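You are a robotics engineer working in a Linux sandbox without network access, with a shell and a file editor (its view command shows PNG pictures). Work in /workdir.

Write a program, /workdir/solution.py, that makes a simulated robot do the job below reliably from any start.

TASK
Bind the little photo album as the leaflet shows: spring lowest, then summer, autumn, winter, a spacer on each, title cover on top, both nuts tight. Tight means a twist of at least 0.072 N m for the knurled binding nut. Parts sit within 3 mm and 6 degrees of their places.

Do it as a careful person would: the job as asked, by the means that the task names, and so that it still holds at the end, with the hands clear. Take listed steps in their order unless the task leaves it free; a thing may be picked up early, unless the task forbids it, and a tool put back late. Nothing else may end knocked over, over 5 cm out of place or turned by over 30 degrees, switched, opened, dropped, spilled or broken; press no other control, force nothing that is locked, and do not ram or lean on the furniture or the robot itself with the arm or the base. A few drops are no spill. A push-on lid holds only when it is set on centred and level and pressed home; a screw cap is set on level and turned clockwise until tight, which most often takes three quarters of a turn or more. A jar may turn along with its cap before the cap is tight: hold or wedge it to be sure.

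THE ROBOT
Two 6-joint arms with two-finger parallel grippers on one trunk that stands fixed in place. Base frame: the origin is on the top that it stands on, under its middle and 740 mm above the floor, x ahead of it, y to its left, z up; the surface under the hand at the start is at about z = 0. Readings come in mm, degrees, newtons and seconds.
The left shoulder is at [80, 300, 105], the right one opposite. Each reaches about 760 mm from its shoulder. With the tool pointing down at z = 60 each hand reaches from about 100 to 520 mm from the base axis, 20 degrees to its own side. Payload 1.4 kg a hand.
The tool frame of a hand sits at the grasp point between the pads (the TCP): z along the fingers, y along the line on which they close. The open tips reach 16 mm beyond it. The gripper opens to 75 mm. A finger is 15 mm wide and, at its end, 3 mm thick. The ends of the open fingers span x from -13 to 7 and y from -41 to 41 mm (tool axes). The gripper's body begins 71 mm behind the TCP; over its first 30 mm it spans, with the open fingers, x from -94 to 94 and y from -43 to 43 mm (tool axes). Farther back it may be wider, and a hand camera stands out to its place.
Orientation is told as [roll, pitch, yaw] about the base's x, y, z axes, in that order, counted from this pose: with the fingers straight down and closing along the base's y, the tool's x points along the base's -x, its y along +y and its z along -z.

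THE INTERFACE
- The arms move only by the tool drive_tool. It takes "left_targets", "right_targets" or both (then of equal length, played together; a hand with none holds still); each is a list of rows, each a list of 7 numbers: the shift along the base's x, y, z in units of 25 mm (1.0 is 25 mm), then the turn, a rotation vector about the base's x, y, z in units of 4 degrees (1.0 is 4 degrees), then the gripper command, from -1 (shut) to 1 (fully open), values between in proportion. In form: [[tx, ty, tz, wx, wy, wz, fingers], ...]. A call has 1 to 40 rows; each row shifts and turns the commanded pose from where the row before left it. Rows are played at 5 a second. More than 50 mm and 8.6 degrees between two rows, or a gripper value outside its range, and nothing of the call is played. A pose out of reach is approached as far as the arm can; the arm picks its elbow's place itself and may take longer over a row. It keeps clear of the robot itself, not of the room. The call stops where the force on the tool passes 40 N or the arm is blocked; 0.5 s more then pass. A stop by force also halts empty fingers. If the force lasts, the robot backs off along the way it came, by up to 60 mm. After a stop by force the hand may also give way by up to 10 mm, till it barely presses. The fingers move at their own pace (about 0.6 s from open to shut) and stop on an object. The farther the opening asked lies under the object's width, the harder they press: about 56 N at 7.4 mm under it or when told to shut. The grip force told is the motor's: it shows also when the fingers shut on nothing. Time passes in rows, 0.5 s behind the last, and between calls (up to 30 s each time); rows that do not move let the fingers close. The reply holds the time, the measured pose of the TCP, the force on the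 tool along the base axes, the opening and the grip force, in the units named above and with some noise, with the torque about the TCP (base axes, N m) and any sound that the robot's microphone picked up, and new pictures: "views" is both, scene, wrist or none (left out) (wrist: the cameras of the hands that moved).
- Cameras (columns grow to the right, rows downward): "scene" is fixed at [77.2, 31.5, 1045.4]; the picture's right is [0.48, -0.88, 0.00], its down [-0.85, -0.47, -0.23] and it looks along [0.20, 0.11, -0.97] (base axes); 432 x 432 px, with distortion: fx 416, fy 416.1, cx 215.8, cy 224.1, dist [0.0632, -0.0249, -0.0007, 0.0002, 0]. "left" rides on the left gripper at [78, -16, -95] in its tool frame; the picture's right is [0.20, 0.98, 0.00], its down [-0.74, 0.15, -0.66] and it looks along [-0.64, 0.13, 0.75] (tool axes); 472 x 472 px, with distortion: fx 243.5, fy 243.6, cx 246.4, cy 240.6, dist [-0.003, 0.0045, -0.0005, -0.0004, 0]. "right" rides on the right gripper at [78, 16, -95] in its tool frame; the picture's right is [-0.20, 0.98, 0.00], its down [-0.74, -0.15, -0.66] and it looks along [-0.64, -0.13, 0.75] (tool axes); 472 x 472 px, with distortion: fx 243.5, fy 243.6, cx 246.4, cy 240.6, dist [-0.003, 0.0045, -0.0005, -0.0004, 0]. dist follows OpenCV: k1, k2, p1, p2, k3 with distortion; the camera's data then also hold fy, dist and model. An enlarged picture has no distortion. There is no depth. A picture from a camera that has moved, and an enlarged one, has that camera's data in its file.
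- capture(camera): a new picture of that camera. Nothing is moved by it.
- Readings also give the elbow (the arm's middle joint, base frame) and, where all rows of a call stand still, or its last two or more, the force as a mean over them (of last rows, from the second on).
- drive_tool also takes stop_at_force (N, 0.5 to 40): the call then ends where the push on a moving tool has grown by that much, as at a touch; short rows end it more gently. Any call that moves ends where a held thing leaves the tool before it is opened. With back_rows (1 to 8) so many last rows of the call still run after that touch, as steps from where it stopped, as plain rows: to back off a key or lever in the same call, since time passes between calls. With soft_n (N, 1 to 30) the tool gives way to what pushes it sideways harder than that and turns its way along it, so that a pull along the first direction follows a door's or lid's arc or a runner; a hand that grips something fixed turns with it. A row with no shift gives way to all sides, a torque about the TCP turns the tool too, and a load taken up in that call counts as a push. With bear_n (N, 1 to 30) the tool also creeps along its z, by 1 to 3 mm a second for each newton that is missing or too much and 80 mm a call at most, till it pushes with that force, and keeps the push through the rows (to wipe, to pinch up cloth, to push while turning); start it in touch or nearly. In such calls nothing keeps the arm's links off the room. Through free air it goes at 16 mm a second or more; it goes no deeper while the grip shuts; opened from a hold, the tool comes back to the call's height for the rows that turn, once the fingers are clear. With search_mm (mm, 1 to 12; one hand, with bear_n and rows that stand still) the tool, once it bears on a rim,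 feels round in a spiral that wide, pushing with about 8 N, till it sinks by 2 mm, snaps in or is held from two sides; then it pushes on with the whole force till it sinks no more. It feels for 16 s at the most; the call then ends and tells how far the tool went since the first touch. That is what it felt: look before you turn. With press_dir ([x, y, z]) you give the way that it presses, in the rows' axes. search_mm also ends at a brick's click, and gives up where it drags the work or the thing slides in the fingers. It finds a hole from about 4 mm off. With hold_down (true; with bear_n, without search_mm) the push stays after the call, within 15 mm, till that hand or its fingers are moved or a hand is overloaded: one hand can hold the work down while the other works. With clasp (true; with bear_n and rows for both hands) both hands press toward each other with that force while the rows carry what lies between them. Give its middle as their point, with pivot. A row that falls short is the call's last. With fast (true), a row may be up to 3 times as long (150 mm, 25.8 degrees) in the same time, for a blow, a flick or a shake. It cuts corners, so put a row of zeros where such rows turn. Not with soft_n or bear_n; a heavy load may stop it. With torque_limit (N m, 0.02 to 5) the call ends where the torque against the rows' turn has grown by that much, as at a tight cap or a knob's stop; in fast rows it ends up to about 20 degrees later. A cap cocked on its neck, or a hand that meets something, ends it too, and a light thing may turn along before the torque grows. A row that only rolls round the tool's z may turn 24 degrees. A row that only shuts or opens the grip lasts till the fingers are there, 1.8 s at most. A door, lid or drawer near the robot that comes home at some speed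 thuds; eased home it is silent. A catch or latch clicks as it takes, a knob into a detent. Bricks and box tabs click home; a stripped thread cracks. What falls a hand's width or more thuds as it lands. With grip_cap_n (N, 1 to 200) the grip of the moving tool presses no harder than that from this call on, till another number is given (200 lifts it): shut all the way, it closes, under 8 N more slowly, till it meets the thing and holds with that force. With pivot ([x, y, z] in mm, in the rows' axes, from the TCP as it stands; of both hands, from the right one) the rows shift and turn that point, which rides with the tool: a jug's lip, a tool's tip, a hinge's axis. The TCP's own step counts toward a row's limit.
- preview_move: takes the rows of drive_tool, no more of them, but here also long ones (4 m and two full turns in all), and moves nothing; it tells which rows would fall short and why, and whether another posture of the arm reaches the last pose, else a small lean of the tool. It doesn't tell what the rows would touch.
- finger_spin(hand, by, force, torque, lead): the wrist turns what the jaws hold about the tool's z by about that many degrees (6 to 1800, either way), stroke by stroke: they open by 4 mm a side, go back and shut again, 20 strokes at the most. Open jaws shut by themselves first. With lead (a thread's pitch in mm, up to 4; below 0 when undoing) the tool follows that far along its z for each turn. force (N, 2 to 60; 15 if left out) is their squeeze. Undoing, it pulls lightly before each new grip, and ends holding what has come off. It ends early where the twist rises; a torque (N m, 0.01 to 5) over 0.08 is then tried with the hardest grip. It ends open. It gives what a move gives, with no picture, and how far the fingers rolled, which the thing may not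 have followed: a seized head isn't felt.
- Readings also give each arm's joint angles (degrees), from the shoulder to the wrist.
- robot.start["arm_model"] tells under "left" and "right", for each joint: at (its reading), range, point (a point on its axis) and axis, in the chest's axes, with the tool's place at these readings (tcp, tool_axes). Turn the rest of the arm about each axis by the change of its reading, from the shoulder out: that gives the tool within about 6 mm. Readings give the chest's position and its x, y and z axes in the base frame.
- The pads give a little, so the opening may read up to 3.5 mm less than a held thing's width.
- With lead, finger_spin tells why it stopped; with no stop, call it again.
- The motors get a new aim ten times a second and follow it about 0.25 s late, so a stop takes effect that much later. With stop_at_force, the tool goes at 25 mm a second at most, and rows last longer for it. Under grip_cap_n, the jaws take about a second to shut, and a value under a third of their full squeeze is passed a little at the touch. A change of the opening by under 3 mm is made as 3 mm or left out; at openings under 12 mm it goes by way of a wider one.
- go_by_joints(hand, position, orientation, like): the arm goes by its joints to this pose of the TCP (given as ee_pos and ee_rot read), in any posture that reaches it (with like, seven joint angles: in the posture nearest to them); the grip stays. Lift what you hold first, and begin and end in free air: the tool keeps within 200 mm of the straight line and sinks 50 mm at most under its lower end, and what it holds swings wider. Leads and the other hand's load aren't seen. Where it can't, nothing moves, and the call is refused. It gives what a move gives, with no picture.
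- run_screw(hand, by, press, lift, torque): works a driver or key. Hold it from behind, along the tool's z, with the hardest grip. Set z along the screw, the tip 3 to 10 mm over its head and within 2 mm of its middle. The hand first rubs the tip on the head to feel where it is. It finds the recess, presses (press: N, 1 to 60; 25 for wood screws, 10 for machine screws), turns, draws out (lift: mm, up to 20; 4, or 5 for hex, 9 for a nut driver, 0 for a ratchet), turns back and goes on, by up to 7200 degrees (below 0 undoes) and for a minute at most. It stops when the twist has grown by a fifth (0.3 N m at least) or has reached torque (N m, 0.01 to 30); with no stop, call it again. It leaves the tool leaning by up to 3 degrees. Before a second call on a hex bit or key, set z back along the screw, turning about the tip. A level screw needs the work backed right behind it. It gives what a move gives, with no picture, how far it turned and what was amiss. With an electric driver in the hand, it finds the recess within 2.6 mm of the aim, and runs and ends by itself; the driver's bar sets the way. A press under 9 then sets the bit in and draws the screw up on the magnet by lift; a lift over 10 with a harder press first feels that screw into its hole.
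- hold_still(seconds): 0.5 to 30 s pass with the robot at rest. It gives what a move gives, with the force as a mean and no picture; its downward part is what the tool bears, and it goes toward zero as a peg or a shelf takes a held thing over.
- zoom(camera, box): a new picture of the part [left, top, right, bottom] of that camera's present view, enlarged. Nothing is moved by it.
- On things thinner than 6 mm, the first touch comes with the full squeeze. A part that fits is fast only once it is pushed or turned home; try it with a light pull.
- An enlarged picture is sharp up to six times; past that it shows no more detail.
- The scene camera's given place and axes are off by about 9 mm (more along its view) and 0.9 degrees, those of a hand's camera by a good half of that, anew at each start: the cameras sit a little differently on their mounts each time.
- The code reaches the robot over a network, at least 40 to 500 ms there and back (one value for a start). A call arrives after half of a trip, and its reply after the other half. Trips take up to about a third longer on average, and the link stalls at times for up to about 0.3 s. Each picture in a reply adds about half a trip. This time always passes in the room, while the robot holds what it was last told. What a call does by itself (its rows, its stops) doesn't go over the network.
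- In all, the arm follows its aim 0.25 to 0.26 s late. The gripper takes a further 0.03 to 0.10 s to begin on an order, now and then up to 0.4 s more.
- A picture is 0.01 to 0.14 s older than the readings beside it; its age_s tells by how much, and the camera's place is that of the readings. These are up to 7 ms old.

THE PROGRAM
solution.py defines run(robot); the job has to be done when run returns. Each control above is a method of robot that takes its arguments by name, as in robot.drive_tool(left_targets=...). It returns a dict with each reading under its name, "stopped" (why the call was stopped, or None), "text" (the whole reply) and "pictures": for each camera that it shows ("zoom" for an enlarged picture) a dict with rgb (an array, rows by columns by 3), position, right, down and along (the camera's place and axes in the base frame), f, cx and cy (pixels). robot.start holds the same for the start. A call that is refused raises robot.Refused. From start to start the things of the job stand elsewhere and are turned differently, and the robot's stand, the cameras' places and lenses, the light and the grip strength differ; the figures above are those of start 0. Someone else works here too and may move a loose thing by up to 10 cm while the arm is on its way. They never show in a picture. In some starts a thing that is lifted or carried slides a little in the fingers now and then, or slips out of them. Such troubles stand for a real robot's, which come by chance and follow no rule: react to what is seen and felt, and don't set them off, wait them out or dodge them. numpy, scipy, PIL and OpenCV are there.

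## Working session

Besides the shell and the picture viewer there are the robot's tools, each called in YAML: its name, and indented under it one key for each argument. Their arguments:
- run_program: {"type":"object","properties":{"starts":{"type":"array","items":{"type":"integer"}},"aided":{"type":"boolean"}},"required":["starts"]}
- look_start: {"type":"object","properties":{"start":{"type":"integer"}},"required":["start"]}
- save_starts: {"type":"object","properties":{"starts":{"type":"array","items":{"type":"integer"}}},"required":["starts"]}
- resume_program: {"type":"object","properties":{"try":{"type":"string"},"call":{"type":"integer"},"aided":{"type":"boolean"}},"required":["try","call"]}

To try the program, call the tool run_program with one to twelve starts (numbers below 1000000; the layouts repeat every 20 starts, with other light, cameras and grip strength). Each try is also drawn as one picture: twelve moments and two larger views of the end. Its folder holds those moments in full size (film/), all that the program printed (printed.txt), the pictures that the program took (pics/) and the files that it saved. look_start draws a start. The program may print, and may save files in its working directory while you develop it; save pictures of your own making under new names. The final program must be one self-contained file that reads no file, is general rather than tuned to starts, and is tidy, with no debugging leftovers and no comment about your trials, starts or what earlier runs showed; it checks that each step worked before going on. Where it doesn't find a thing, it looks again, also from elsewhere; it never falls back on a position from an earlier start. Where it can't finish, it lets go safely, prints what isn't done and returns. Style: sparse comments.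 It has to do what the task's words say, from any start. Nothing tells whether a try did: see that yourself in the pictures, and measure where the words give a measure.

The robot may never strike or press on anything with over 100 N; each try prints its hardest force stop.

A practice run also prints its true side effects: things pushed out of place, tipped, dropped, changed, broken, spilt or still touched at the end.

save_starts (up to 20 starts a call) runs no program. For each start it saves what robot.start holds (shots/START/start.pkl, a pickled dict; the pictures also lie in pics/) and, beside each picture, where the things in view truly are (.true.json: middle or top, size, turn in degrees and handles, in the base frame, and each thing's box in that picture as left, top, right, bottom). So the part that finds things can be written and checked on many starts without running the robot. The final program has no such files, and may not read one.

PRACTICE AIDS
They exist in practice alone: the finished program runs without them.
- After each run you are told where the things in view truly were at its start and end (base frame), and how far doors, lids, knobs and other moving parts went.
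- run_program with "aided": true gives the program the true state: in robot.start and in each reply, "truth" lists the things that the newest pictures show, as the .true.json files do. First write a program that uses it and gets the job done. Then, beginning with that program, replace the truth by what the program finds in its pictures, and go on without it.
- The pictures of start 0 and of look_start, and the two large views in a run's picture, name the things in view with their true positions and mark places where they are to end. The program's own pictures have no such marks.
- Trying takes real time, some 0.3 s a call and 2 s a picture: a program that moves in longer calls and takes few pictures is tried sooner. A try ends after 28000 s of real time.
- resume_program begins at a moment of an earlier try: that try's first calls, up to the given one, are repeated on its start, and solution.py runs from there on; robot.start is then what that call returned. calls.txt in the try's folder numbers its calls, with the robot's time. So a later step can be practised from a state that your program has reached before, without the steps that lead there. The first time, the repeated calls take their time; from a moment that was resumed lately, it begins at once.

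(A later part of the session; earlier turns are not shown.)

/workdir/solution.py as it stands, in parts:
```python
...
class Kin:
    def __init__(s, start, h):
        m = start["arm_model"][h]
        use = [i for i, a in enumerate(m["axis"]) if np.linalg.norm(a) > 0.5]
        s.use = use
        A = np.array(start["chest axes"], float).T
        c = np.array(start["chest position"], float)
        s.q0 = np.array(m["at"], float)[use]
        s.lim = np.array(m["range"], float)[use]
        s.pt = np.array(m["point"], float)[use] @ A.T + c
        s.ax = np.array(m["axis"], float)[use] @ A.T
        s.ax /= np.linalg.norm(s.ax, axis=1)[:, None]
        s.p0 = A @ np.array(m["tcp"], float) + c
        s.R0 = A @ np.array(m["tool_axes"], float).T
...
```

View /workdir/m1.png

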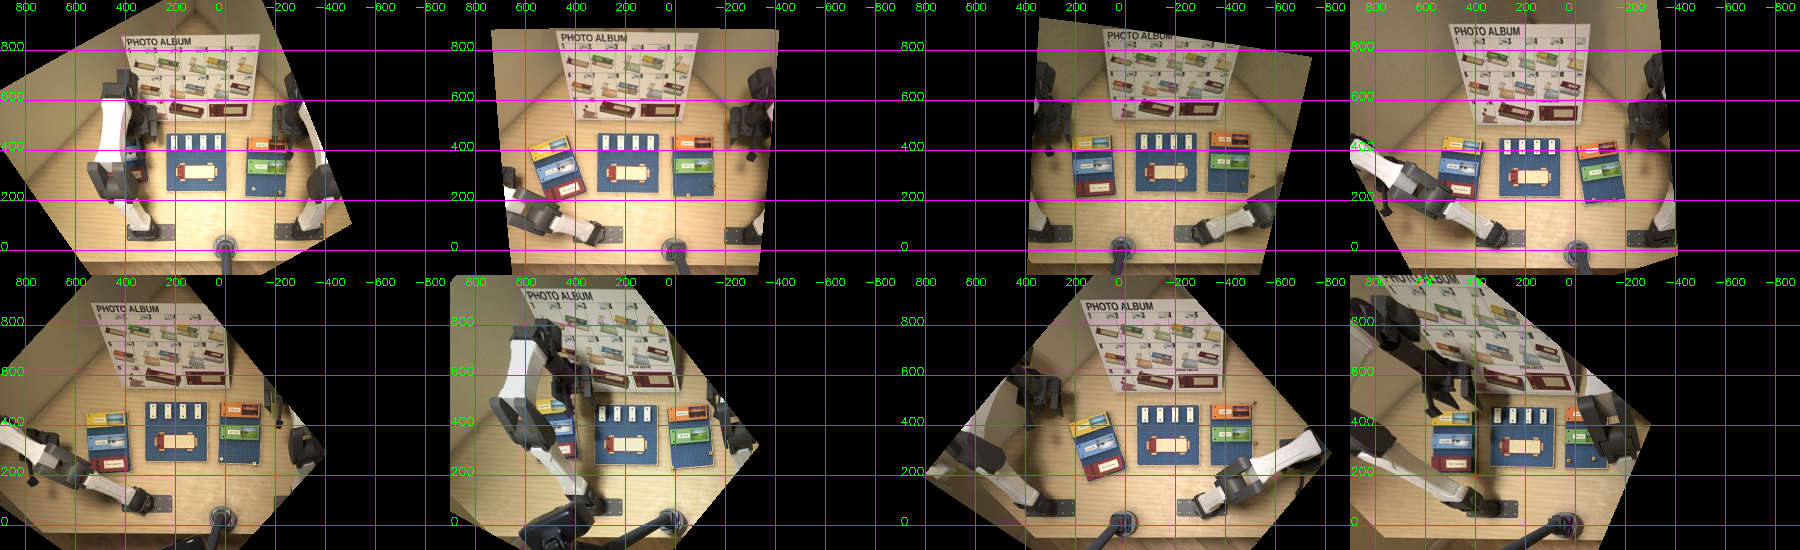

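```bash
mkdir -p /workdir/src; cd /workdir/src; cat > a_head.py <<'EOF'
"""Binds the photo album: pages, spacers and cover onto the posts, then both nuts.

The hand cameras measure everything. The jig's board gives their true poses, which calibrate
the arms; parts are found by colour and fitted by their edges, before and after each step.
Lengths are in mm and angles in degrees.
"""
import itertools
import pickle  #D

import cv2
import numpy as np
from scipy.optimize import least_squares
from scipy.spatial.transform import Rotation

np.set_printoptions(precision=2, suppress=True, linewidth=200)  #D
LOG = []  #D

# A part's frame lies between its holes on its top face, with y toward the bound end.
# The jig's frame lies between the posts at table height, with the same axes.
HALF_WIDTH, MARGIN, THICK = 28.0, 12.0, 3.0
PAGE_LENGTH, HOLE_X, HOLE_R = 150.0, 19.0, 3.0
MAT_Z, COVER_Z, REST_Z, POST_Z = 9.0, 12.0, 20.0, 42.0
NUT_R, NUT_H, BORE_R = 7.0, 12.0, 2.8
ORDER = ["spring", "spacer", "summer", "spacer", "autumn", "spacer", "winter", "spacer", "title"]
OPEN = 75.0


class Failed(Exception):
    pass


def turn(vector):
    return cv2.Rodrigues(np.radians(np.asarray(vector, float)))[0]


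def turn_of(R):
    w = np.array([R[2, 1] - R[1, 2], R[0, 2] - R[2, 0], R[1, 0] - R[0, 1]]) / 2
    sin, cos = np.linalg.norm(w), (R[0, 0] + R[1, 1] + R[2, 2] - 1) / 2
    if cos < -0.9:
        return Rotation.from_matrix(R[:3, :3]).as_rotvec(degrees=True)
    return w * np.degrees(np.arctan2(sin, cos)) / max(sin, 1e-12)


def frame(place=(0, 0, 0), R=np.eye(3)):
    T = np.eye(4)
    T[:3, :3], T[:3, 3] = R, place
    return T


def shift(six):
    return frame(six[:3], turn(six[3:6]))


def six_of(T):
    return np.r_[T[:3, 3], turn_of(T)]


def inv(T):
    return frame(-T[:3, :3].T @ T[:3, 3], T[:3, :3].T)


def apply(T, points):
    return np.asarray(points, float) @ T[:3, :3].T + T[:3, 3]


def up(T, dz):
    return frame((0, 0, dz)) @ T


def level(place, yaw):
    return frame(place, turn((0, 0, yaw)))


def yaw_of(T):
    return np.degrees(np.arctan2(-T[0, 1], T[1, 1]))


def tilt_of(T):
    return np.degrees(np.arccos(np.clip(T[2, 2], -1, 1)))


def wrap(angle):
    return (angle + 180) % 360 - 180


def unit(v):
    return np.asarray(v, float) / (np.linalg.norm(v, axis=-1, keepdims=True) + 1e-12)


def apart(A, B):
    return np.linalg.norm(A[:3, 3] - B[:3, 3])


def hand(yaw, lean=0.0):
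    """Tool axes with the fingers down; a positive lean lowers the camera's side."""
    return turn((0, 0, yaw)) @ turn((0, -lean, 0)) @ np.diag([-1.0, 1.0, -1.0])


EOF
cat > b_view.py <<'EOF'
class View:
    """One picture with its lens and its camera's pose."""

    def __init__(self, picture):
        self.rgb = picture["rgb"].astype(np.float32)
        self.f = np.array([picture["f"], picture.get("fy", picture["f"])], float)
        self.c = np.array([picture["cx"], picture["cy"]], float)
        self.dist = np.array(picture.get("dist", np.zeros(5)), float)
        axes = np.array([picture["right"], picture["down"], picture["along"]], float).T
        self.pose = frame(picture["position"], Rotation.from_matrix(axes).as_matrix())
        self.clear = np.ones(self.rgb.shape[:2], np.float32)
        self.zoom = 1.0

    def pixels(self, points):
        local = apply(inv(self.pose), points)
        x = local[..., :2] / np.maximum(local[..., 2:], 1e-3)
        r2 = np.minimum((x * x).sum(-1, keepdims=True), 3)
        k1, k2, p1, p2 = self.dist[:4]
        tangential = 2 * x[..., :1] * x[..., 1:] * [p1, p2] + (r2 + 2 * x * x) * [p2, p1]
        return np.clip((x * (1 + k1 * r2 + k2 * r2 * r2) + tangential) * self.f + self.c, -5e3, 5e3)

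    def ray(self, pixel):
        return self.pose[:3, :3] @ unit(np.r_[(np.asarray(pixel) - self.c) / self.f, 1])

    def at(self, uv, image=None):
        image = self.rgb if image is None else image
        flat = uv.reshape(-1, uv.shape[-2], 2).astype(np.float32)
        values = cv2.remap(image, flat[..., 0], flat[..., 1], cv2.INTER_LINEAR)
        return values.reshape(uv.shape[:-1] + image.shape[2:])

    def sees(self, uv):
        return self.at(uv, self.clear) > 0.99

    def hide(self, points):
        uv = self.pixels(points).astype(np.int32)
        cv2.fillConvexPoly(self.clear, cv2.convexHull(uv), 0.0)

    def from_above(self, centre, half, step):
        """The level plane through centre as a square picture; rows go along x, columns along y."""
        ticks = np.arange(-half, half + step / 2, step)
        x, y = np.meshgrid(ticks, ticks, indexing="ij")
        points = np.stack([x, y, 0 * x], -1) + centre
        uv = self.pixels(points)
        steep = unit(self.pose[:3, 3] - points)[..., 2] > 0.33
        return points, self.at(uv), self.sees(uv) & steep


def tint(rgb):
    """Red and blue against green, as logarithms, which shade hardly changes."""
    logs = np.log(rgb + 6.0)
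    return logs[..., [0, 2]] - logs[..., 1:2]


def is_blue(rgb):
    return rgb[..., 2] - rgb[..., 0] > 0.08 * (rgb[..., 2] + rgb[..., 0] + 10)


def is_wood(rgb):
    r, g, b = np.moveaxis(rgb, -1, 0)
    return (r - b > 0.06 * (r + b + 10)) & (r > 45) & (g > 0.55 * r)


def best_matches(points, patches, yaws, count):
    """Level poses where the patches (map, weight, x0, x1, y0, y1) add up best."""
    step = points[1, 0, 0] - points[0, 0, 0]
    reach = int(max(np.hypot(max(map(abs, p[2:4])), max(map(abs, p[4:6]))) for p in patches) / step) + 1
    ticks = np.arange(-reach, reach + 1) * step
    offsets = np.stack(np.meshgrid(ticks, ticks, indexing="ij"), -1)
    maps = {id(p[0]): p[0].astype(np.float32) for p in patches}
    scores = []
    for yaw in yaws:
        x, y = np.moveaxis(offsets @ turn((0, 0, yaw))[:2, :2], -1, 0)
        kernels = {key: np.zeros(x.shape, np.float32) for key in maps}
        for image, weight, x0, x1, y0, y1 in patches:
            inside = (x >= x0) & (x <= x1) & (y >= y0) & (y <= y1)
            kernels[id(image)] += inside * (weight / max(inside.sum(), 1))
        scores.append(sum(cv2.filter2D(maps[key], -1, kernels[key], borderType=cv2.BORDER_CONSTANT)
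                          for key in maps))
    scores, found = np.array(scores), []
    for _ in range(count):
        k, i, j = np.unravel_index(scores.argmax(), scores.shape)
        found.append((scores[k, i, j], level(points[i, j], yaws[k])))
        near = np.linalg.norm(points - points[i, j], axis=-1) < 14
        scores[np.abs(wrap(np.array(yaws) - yaws[k]))[:, None, None] * near < np.where(near, 35, -1)] = -9
    return found


class Outline:
    """Points on a thing's edges, each with the edge's direction, the outward one and a kind."""

    def __init__(self):
        self.points, self.along, self.out = np.zeros((3, 0, 3))
        self.kind = np.zeros(0, int)

    def add(self, kind, points, along, out):
        self.points = np.r_[self.points, points]
        self.along = np.r_[self.along, np.broadcast_to(along, points.shape)]
        self.out = np.r_[self.out, np.broadcast_to(out, points.shape)]
        self.kind = np.r_[self.kind, [kind] * len(points)]

    def line(self, kind, a, b, out, step):
        a, span = np.array(a, float), np.subtract(b, a)
        n = max(2, int(np.linalg.norm(span) / step))
        self.add(kind, a + (np.arange(n)[:, None] + 0.5) / n * span, unit(span), out)

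    def circle(self, kind, centre, radius, sign, n):
        angles = np.arange(n) * 2 * np.pi / n
        radial = np.c_[np.cos(angles), np.sin(angles), np.zeros(n)]
        self.add(kind, centre + radius * radial, np.cross([0, 0, 1], radial), sign * radial)

    def project(self, view, pose):
        """Pixels, outward normals, and pixels per mm across and along each edge."""
        uv, on, off = (view.pixels(apply(pose, self.points + 0.1 * d)) for d in (0, self.along, self.out))
        normal = unit((on - uv)[:, ::-1] * [-1, 1])
        across = 10 * (normal * (off - uv)).sum(1)
        return uv, normal * np.sign(across)[:, None], np.abs(across), 10 * np.linalg.norm(on - uv, axis=1)


PAD = 14


def profiles(view, uv, normal, reach, spread):
    """Colours across each edge at half-pixel steps, averaged a little along it."""
    t = np.arange(-int(2 * reach) - PAD, int(2 * reach) + PAD + 1) / 2
    line = uv[:, None] + t[:, None] * normal[:, None]
    side = (normal[:, ::-1] * [1, -1] * np.reshape(spread, (-1, 1)))[:, None]
    return t, sum(view.at(line + k * side) for k in range(-2, 3)) / 5, view.sees(line)


def ahead(values, pixels):
    return np.roll(values, -int(2 * pixels), 1)


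def peaks(t, score, strength):
    """The best place on each profile, refined to the middle of the strength there."""
    index = score[:, PAD:-PAD].argmax(1) + PAD
    rows, window = np.arange(len(index))[:, None], np.arange(-3, 4)
    best = score[rows[:, 0], index]
    index += strength[rows, index[:, None] + window[1:-1]].argmax(1) - 2
    w = strength[rows, index[:, None] + window]
    w = np.maximum(w - 0.4 * w.max(1, keepdims=True), 0)
    return t[index] + 0.5 * (w * window).sum(1) / (w.sum(1) + 1e-9), best


def adjust(view, pose, points, marks, normal, scale, prior, slack, glow):
    """Moves the pose till its points lie on the marks. Bright edges may all look a little too wide."""
    bias = 0.0
    for _ in range(5):
        uv = view.pixels(apply(pose, points))
        error = ((marks - uv) * normal).sum(1) - bias * glow
        moves = [((view.pixels(apply(pose @ shift(d), points)) - uv) * normal).sum(1) * 100
                 for d in np.eye(6) / 100]
        J = np.c_[np.array(moves).T, glow]
        weighted = J * ((1 + (error / scale) ** 2) ** -2 / scale ** 2)[:, None]
        stiff = 1 / np.r_[slack, 0.2] ** 2
        pull = np.r_[six_of(inv(pose) @ prior), -bias]
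        step = np.linalg.solve(weighted.T @ J + np.diag(stiff), weighted.T @ error + stiff * pull)
        pose, bias = pose @ shift(step), bias + step[6]
    return pose, error


EOF
cat > c_jig.py <<'EOF'
BORDER, BLOCK, GRID = range(3)


def jig_outline():
    o, top = Outline(), MAT_Z + 2.55
    for x, inward in ((-76, 1), (156, -1)):
        o.line(BORDER, (x, -175, MAT_Z), (x, 49, MAT_Z), (inward, 0, 0), 4)
    for y, inward in ((-184, 1), (58, -1)):
        o.line(BORDER, (-67, y, MAT_Z), (147, y, MAT_Z), (0, inward, 0), 4)
    for s in (1, -1):
        o.line(BLOCK, (-14, s * 83.3 - 63, top), (14, s * 83.3 - 63, top), (0, s, 0), 2)
        for y, end in itertools.product((-8, -118), (1, -1)):
            o.line(BLOCK, (s * 36.3, y, top), (s * 36.3, y + end * 8.5, top), (s, 0, 0), 2)
            o.line(BLOCK, (s * 30.5, y + end * 9.9, top), (s * 35, y + end * 9.9, top), (0, end, 0), 1.5)
    for x in range(-70, 151, 10):
        o.line(GRID, (x, -178, MAT_Z), (x, 52, MAT_Z), (1, 0, 0), 10)
    for y in range(-178, 53, 10):
        o.line(GRID, (-70, y, MAT_Z), (150, y, MAT_Z), (0, 1, 0), 10)
    return o


JIG = jig_outline()


def fit_jig(view, guess, reaches):
    """The jig's pose from the mat's border, the wooden blocks and at last the grid, or None."""
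    pose, grid = guess, JIG.kind == GRID
    for reach in reaches:
        uv, normal, across, along = JIG.project(view, pose)
        t, rgb, free = profiles(view, uv, normal, reach, np.where(grid, along, 1))
        light, blue = rgb[..., 0] + rgb[..., 1], is_blue(rgb)
        fall = ahead(light, -1) - ahead(light, 1)
        edge = fall / (ahead(light, -3) + 10) * (ahead(is_wood(rgb), -2) & ahead(blue, 3.5))
        ridge = (light - (ahead(light, 2) + ahead(light, -2)) / 2) / (light + 10)
        on_mat = ahead(blue, 2.5) & ahead(blue, -2.5) & (across > 0.65)[:, None] & (reach <= 2)
        score = np.where(grid[:, None], 6 * ridge * on_mat, edge) * (ahead(free, -3) & ahead(free, 3))
        offset, best = peaks(t, score, np.where(grid[:, None], ridge, fall))
        ok = best > 0.15
        if ok.sum() < 30:
            return None
        marks = uv + offset[:, None] * normal
        pose, error = adjust(view, pose, JIG.points[ok], marks[ok], normal[ok], max(reach / 2.5, 0.6),
                             guess, np.array([1, 1, 1, 0.2, 0.2, 0.2]) * max(reaches) / 3, ~grid[ok])
    good = np.abs(error) < 0.6
    lines = [(good & grid[ok] & (JIG.out[ok, k] != 0)).sum() for k in (0, 1)]
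    edges = [(good & ~grid[ok] & (JIG.out[ok, k] != 0)).sum() for k in (0, 1)]
    view.info = (lines, edges, round(good.mean(), 2), round(float(np.median(np.abs(error))), 2))  #D
    view.marks = marks[ok][good]  #D
    return pose if min(lines) >= 25 and min(edges) >= 10 and good.mean() > 0.7 else None


def find_jig(view):
    points, rgb, seen = view.from_above(np.r_[view.pose[:2, 3], MAT_Z], 480, 5)
    blue = (2.0 * is_blue(rgb) - 1) * seen
    patches = [(blue, 1, 42, 80, -175, 50), (blue, 1, -70, -42, -175, 50), (blue, -1.5, -24, 24, -130, 5),
               (blue, 0.4, -40, 40, 25, 52), (blue, 0.4, -40, 40, -178, -150), (blue, -0.6, -100, -82, -175, 50),
               (blue, -0.4, -70, 150, 64, 80), (blue, -0.4, -70, 150, -206, -190),
               (blue, -0.4, 162, 180, -175, 50)]
    for score, guess in best_matches(points, patches, np.arange(-36, 37, 6), 2):
        pose = fit_jig(view, up(guess, -MAT_Z), (30, 20, 12, 8, 5, 3, 2, 1.5)) if score > 3 else None
        print("jig match", round(float(score), 2), guess[:3, 3], yaw_of(guess), getattr(view, "info", None))  #D
        if pose is not None:
            return pose
    return None


EOF
cat > f_arm.py <<'EOF'
# The tool frame here lies between the very ends of the fingers.
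TIP = np.array([-3.0, 0.0, 16.0])
TIP_CORNER = np.array([3.0, 1.0, 0.0])
FINGER = np.array([[5, -1, 1], [-5, -1, 1], [5, 4, 1], [-5, 4, 1], [32, -1, -70], [-32, -1, -70],
                   [32, 36, -70], [-32, 36, -70]], float)
CALIBRATION_SLACK = np.array([7, 7, 7, 0.7, 0.7, 0.7, 1, 1, 1, 3, 3, 3, 10, 10, 6, 0.7, 0.7, 3])


class Arm:
    """An arm's joints, calibration and moves. Poses are true ones, in the table's frame."""

    def __init__(self, robot, side):
        self.robot, self.side, self.reading = robot, side, robot.start
        model = robot.start["arm_model"][side]
        used = np.linalg.norm(model["axis"], axis=1) > 0.5
        chest = frame(robot.start["chest position"], np.array(robot.start["chest axes"], float).T)
        self.q0, self.limits = np.array(model["at"])[used], np.array(model["range"])[used]
        self.pivots = apply(chest, np.array(model["point"])[used])
        self.axes = unit(np.array(model["axis"])[used] @ chest[:3, :3].T)
        self.tcp0 = chest @ frame(model["tcp"], Rotation.from_matrix(np.array(model["tool_axes"]).T).as_matrix())
        self.used, self.base = used, self.pivots[0] * [1, 1, 0]
        first = View(robot.start["pictures"][side])
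        self.lens, self.size = np.r_[first.f, first.c], first.rgb.shape[0]
        self.mount = inv(self.tcp()) @ first.pose
        self.tips = inv(self.mount) @ frame(TIP)
        self.errors, self.sightings, self.grip = np.zeros(18), [], 1.0

    def read(self, name):
        return np.array(self.reading[f"{self.side}_{name}"], float)

    def tcp(self):
        R = Rotation.from_euler("xyz", self.read("ee_rot"), degrees=True).as_matrix()
        return frame(self.read("ee_pos"), R @ hand(0))

    def chain(self, q):
        R, t, pivots, axes = np.eye(3), np.zeros(3), [], []
        for pivot, axis, angle in zip(self.pivots, self.axes, q - self.q0):
            pivots.append(R @ pivot + t)
            axes.append(R @ axis)
            Q = turn(axis * angle)
            R, t = R @ Q, t + R @ (pivot - Q @ pivot)
        return frame(t, R) @ self.tcp0, np.array(pivots), np.array(axes)

    def joints_for(self, tcp, q):
        for _ in range(25):
            at, pivots, axes = self.chain(q)
            error = np.r_[tcp[:3, 3] - at[:3, 3], 200 * np.radians(turn_of(tcp @ inv(at)))]
            if np.linalg.norm(error) < 0.02:
                return q
            J = np.r_[np.cross(axes, at[:3, 3] - pivots).T, 200 * axes.T]
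            step = np.degrees(np.linalg.solve(J.T @ J + 25 * np.eye(6), J.T @ error))
            q = q + step * min(1, 25 / np.abs(step).max())
        return None

    def joints(self, tcp=None):
        rough = self.read("joint angles")[self.used]
        q = self.joints_for(self.tcp() if tcp is None else tcp, rough)
        return rough if q is None else q

    def footing(self, errors):
        return frame(self.base) @ shift(errors[12:]) @ frame(-self.base)

    def camera_at(self, q, errors):
        return self.footing(errors) @ self.chain(q + errors[6:12])[0] @ shift(errors[:6]) @ self.mount

    def tool(self, q=None):
        return self.camera_at(self.joints() if q is None else q, self.errors) @ self.tips

    def azimuth(self, point):
        return np.degrees(np.arctan2(point[1] - self.base[1], point[0] - self.base[0]))

    def solve(self, tool, near=None):
        """Joint readings that put the tool there and their margin to the limits."""
        e = self.errors
        tcp = inv(self.footing(e)) @ tool @ inv(shift(e[:6]) @ self.mount @ self.tips)
        if near is None:
            sign, azimuth = np.sign(self.axes[0, 2]), self.azimuth(tool[:3, 3])
            near = np.array([sign * azimuth, 25, 85, 60, 90, -sign * wrap(yaw_of(tool) - azimuth)])
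        q = self.joints_for(tcp, near + e[6:12])
        if q is None:
            return None, -99.0
        q = q - e[6:12]
        return q, min((q - self.limits[:, 0]).min(), (self.limits[:, 1] - q).min())

    def bulk(self, q):
        """Spheres (x, y, z, radius) round the camera, the gripper's body and the wrist."""
        tool = self.tool(q)
        body = apply(tool, [[-72, 0, -107], [-20, 62, -95], [-20, -62, -95], inv(self.tips)[:3, 3]])
        wrist = self.chain(q + self.errors[6:12])[1][3:5]
        return np.c_[np.r_[body, wrist], [25, 22, 22, 24, 42, 42]]

    def calibrate(self):
        """Fits mount, joint and base errors to all true camera poses that were measured."""
        def misfit(errors):
            gaps = [six_of(inv(self.camera_at(q, errors)) @ true) for q, true in self.sightings]
            return np.r_[(np.array(gaps) / [0.8, 0.8, 0.8, 0.15, 0.15, 0.15]).ravel(), errors / CALIBRATION_SLACK]
        self.errors = least_squares(misfit, self.errors, loss="soft_l1", f_scale=2, x_scale=CALIBRATION_SLACK,
                                    max_nfev=15).x

    def look(self, point=None, zoom=2.0):
        """A picture of the hand's camera; with a point, enlarged round it."""
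        if point is None:
            view = View(self.robot.capture(camera=self.side)["pictures"][self.side])
        else:
            local = apply(inv(self.tool() @ inv(self.tips)), point)
            half = int(self.size / zoom / 2)
            u, v = np.clip(local[:2] / max(local[2], 1) * self.lens[:2] + self.lens[2:], half, self.size - half)
            box = [int(u) - half, int(v) - half, int(u) + half, int(v) + half]
            view = View(self.robot.zoom(camera=self.side, box=box)["pictures"]["zoom"])
            view.zoom = view.f[0] / self.lens[0]
        view.q = self.joints(view.pose @ inv(self.mount))
        view.pose = self.camera_at(view.q, self.errors)
        view.tool = view.pose @ self.tips
        half_gap = self.read("grip_width") / 2
        for side in (1, -1):
            view.hide(apply(view.tool, (FINGER + [0, half_gap, 0]) * [1, side, 1]))
        view.hide(apply(view.tool, list(itertools.product((35, -90), (-80, 80), (-66, -85)))))
        view.side, view.n, view.width = self.side, len(LOG), 2 * half_gap  #D
        LOG.append(view)  #D
        return view

    def measure_tips(self, views):
        """Places the fingertips in the camera's frame from pictures with the fingers open."""
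        view = views[-1]
        light = cv2.GaussianBlur(np.max([v.rgb.mean(2) for v in views], 0), (0, 0), 0.7)
        half_gap = self.read("grip_width") / 2
        corners = np.array([TIP_CORNER + [0, half_gap, 0]] * 2) * [[1, -1, 1], [1, 1, 1]]
        expected, marks = view.pixels(apply(view.pose @ self.tips, corners)), []
        for u, v in expected.astype(int):
            reach = int(40 * view.zoom)
            top, left = max(v - reach, 0), max(u - reach, 0)
            patch = cv2.resize(light[top:v + reach, left:u + reach], None, fx=4, fy=4, interpolation=cv2.INTER_CUBIC)
            dark, bright = np.percentile(patch[-8:], 8), np.percentile(patch, 60)
            count, labels, stats, _ = cv2.connectedComponentsWithStats(np.uint8(patch < dark + 0.3 * (bright - dark)))
            fingers = [k for k in range(1, count) if stats[k, 1] + stats[k, 3] == len(patch) and stats[k, 1] > 0]
            if not fingers or bright < 1.5 * dark:
                return False
            rows, columns = np.nonzero(labels == max(fingers, key=lambda k: stats[k, 3]))
            end = rows <= rows.min() + 3 * view.zoom
            marks.append([left + (columns[end].mean() + 0.5) / 4 - 0.5, top + rows.min() / 4 - 0.5])
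        fit = least_squares(lambda d: (view.pixels(apply(view.pose @ self.tips, corners + d)) - marks).ravel(),
                            np.zeros(3))
        print("tips", self.side, fit.x, fit.fun, np.array(marks).ravel())  #D
        if np.abs(fit.fun).max() > 1.8 * view.zoom or np.linalg.norm(fit.x) > 25:
            return False
        self.tips = self.tips @ frame(fit.x)
        return True

    def drive(self, steps, **options):
        rows = [[*(np.asarray(s[:3]) / 25).tolist(), *(np.asarray(s[3:]) / 4).tolist(), self.grip] for s in steps]
        for k in range(0, len(rows), 40):
            self.reading = self.robot.drive_tool(**{f"{self.side}_targets": rows[k:k + 40]}, **options)
            if self.reading["stopped"]:
                print("stopped", self.reading["stopped"])  #D
                return False
        return True

    def fingers(self, width, force=None):
        self.grip = float(np.clip(2 * width / OPEN - 1, -1, 1))
        self.drive([np.zeros(6)] * 3, **({} if force is None else {"grip_cap_n": force}))
        return float(self.read("grip_width"))

    def route(self, goal):
        """Joint readings along a straight way, or along a swing of the joints where there is none."""
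        q = self.joints()
        start = self.tool(q)
        span, twist = goal[:3, 3] - start[:3, 3], turn_of(goal @ inv(start))
        short = np.linalg.norm(span) < 60 and np.linalg.norm(twist) < 20
        end, margin = self.solve(goal, q if short else None)
        if margin < 0:
            raise Failed(f"the {self.side} arm cannot reach {np.round(goal[:3, 3])}")
        n = 2 + int(np.linalg.norm(span) / 25 + np.linalg.norm(twist) / 8)
        way = [q]
        for s in np.arange(1, n + 1) / n:
            step, margin = self.solve(frame(start[:3, 3] + s * span, turn(s * twist) @ start[:3, :3]), way[-1])
            if margin < 0:
                break
            way.append(step)
        return np.array(way if np.abs(way[-1] - end).max() < 1 and len(way) > n else [q, end])

    def move(self, goal, pace=28.0, **options):
        """One eased move of at most pace mm a row; it ends a few millimetres off, as the joints stick."""
        way = self.route(goal)
        knots = np.linspace(0, 1, len(way))
        for n in itertools.count(1):
            ease = (1 - np.cos(np.linspace(0, np.pi, n + 1))) / 2
            tcps = [self.chain(q)[0] for q in np.array([np.interp(ease, knots, j) for j in way.T]).T]
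            steps = np.array([np.r_[b[:3, 3] - a[:3, 3], turn_of(b @ inv(a))] for a, b in zip(tcps, tcps[1:])])
            if (np.linalg.norm(steps.reshape(n, 2, 3), axis=2) <= [pace, min(8, 0.3 * pace + 2)]).all():
                return self.drive(steps, **options)


EOF
cat > t_stage1.py <<'EOF'
class Binder:
    def __init__(self, robot):
        self.robot = robot
        self.arms = [Arm(robot, "left"), Arm(robot, "right")]
        self.jig = None

    def clearance(self, arm, q):
        jig = level((300, 60, 0), 0) if self.jig is None else self.jig
        balls = arm.bulk(q)
        x, y, z = apply(inv(jig), balls[:, :3]).T
        r, side = balls[:, 3], np.abs(y + 63)
        leaflet = np.maximum((205 + 0.55 * z - x) * 0.87, side - 215)
        return (np.minimum(np.minimum(z - 15, leaflet), (700 - x - side) * 0.7) - r).min()

    def vantages(self, arm, point, distance, swings=(0, 45, -45, 90, -90), leans=(-10, 5, 20, 35, 50)):
        found = []
        for swing, lean in itertools.product(swings, leans):
            R = hand(arm.azimuth(point) + swing, lean)
            camera = frame(R=R) @ inv(arm.tips)
            ray = camera[:3, :3] @ unit([0, -0.42, 1])
            tool = frame(point - distance * ray - camera[:3, 3], R)
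            if tool[2, 3] < 65 or np.linalg.norm(tool[:2, 3] - arm.base[:2]) < 150:
                continue
            q, margin = arm.solve(tool)
            if margin > 4 and self.clearance(arm, q) > 15:
                found.append((np.degrees(np.arccos(-ray[2])) + 0.08 * abs(swing), tool))
        return [tool for _, tool in sorted(found, key=lambda f: f[0])]

    def park(self, arm):
        for azimuth in (60, 45, 30, 15, 0):
            azimuth *= np.sign(arm.base[1])
            pose = frame(arm.base + turn((0, 0, azimuth)) @ [220, 0, 150], hand(azimuth, 10))
            q, margin = arm.solve(pose)
            if margin > 2 and self.clearance(arm, q) > 30:
                break
        arm.move(pose)

    def sight(self, arm, view, search=False):
        seen = find_jig(view) if search else fit_jig(view, self.jig, (14, 8, 5, 3, 2, 1.5))
        print("sight", view.n, arm.side, getattr(view, "info", None), None if seen is None or self.jig is None else six_of(inv(self.jig) @ seen))
        if seen is None:
            return None
        if self.jig is None:
            self.jig = level(seen[:3, 3] * [1, 1, 0], yaw_of(seen))
        arm.sightings.append((view.q, self.jig @ inv(seen) @ view.pose))
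        return seen

    def calibrate(self, arm):
        side = np.sign(arm.base[1])
        spots = [np.array([320, side * y, 0]) for y in (80, 250, -80)]
        if self.jig is not None:
            spots = [apply(self.jig, (20, y, 0)) for y in (-63, -63 + side * 70, -63 + side * 140)] + spots
        for spot in spots:
            poses = self.vantages(arm, spot, 330)
            if poses:
                arm.move(poses[0])
                if self.sight(arm, arm.look(), True) is not None:
                    break
        else:
            raise Failed("no jig")
        arm.calibrate()
        close = []
        for swing, distance, x in ((0, 230, 50), (50, 260, -10), (90, 210, 20), (-50, 260, 60), (-90, 210, 0), (0, 300, 10)):
            for y in (-63, -63 + side * 70, -63 + side * 140):
                poses = self.vantages(arm, apply(self.jig, (x, y, 0)), distance, (swing,))
                if poses:
                    arm.move(poses[0])
                    if self.sight(arm, arm.look()) is not None:
                        arm.calibrate()
                    close.append(arm.look(arm.tool()[:3, 3], 2))
                    break
        print(arm.side, arm.errors)
        arm.measure_tips(close)


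def run(robot):
    b = Binder(robot)
    b.park(b.arms[1])
    for arm in b.arms:
        b.calibrate(arm)
        side = np.sign(arm.base[1])
        for x, y in ((-50, 280), (100, 280)):
            poses = b.vantages(arm, apply(b.jig, (x, -63 + side * y, 0)), 320)
            if poses:
                arm.move(poses[0]); arm.look().tag = "survey"
            else: print("no vantage")
        b.park(arm)
    for v in LOG:
        v.rgb = v.rgb.astype(np.uint8); v.clear = v.clear.astype(np.uint8)
    pickle.dump(dict(views=[v.__dict__ for v in LOG], jig=b.jig), open("log.pkl", "wb"))
EOF
cat a_head.py b_view.py c_jig.py f_arm.py t_stage1.py > ../solution.py
```

```text
(no output)
```

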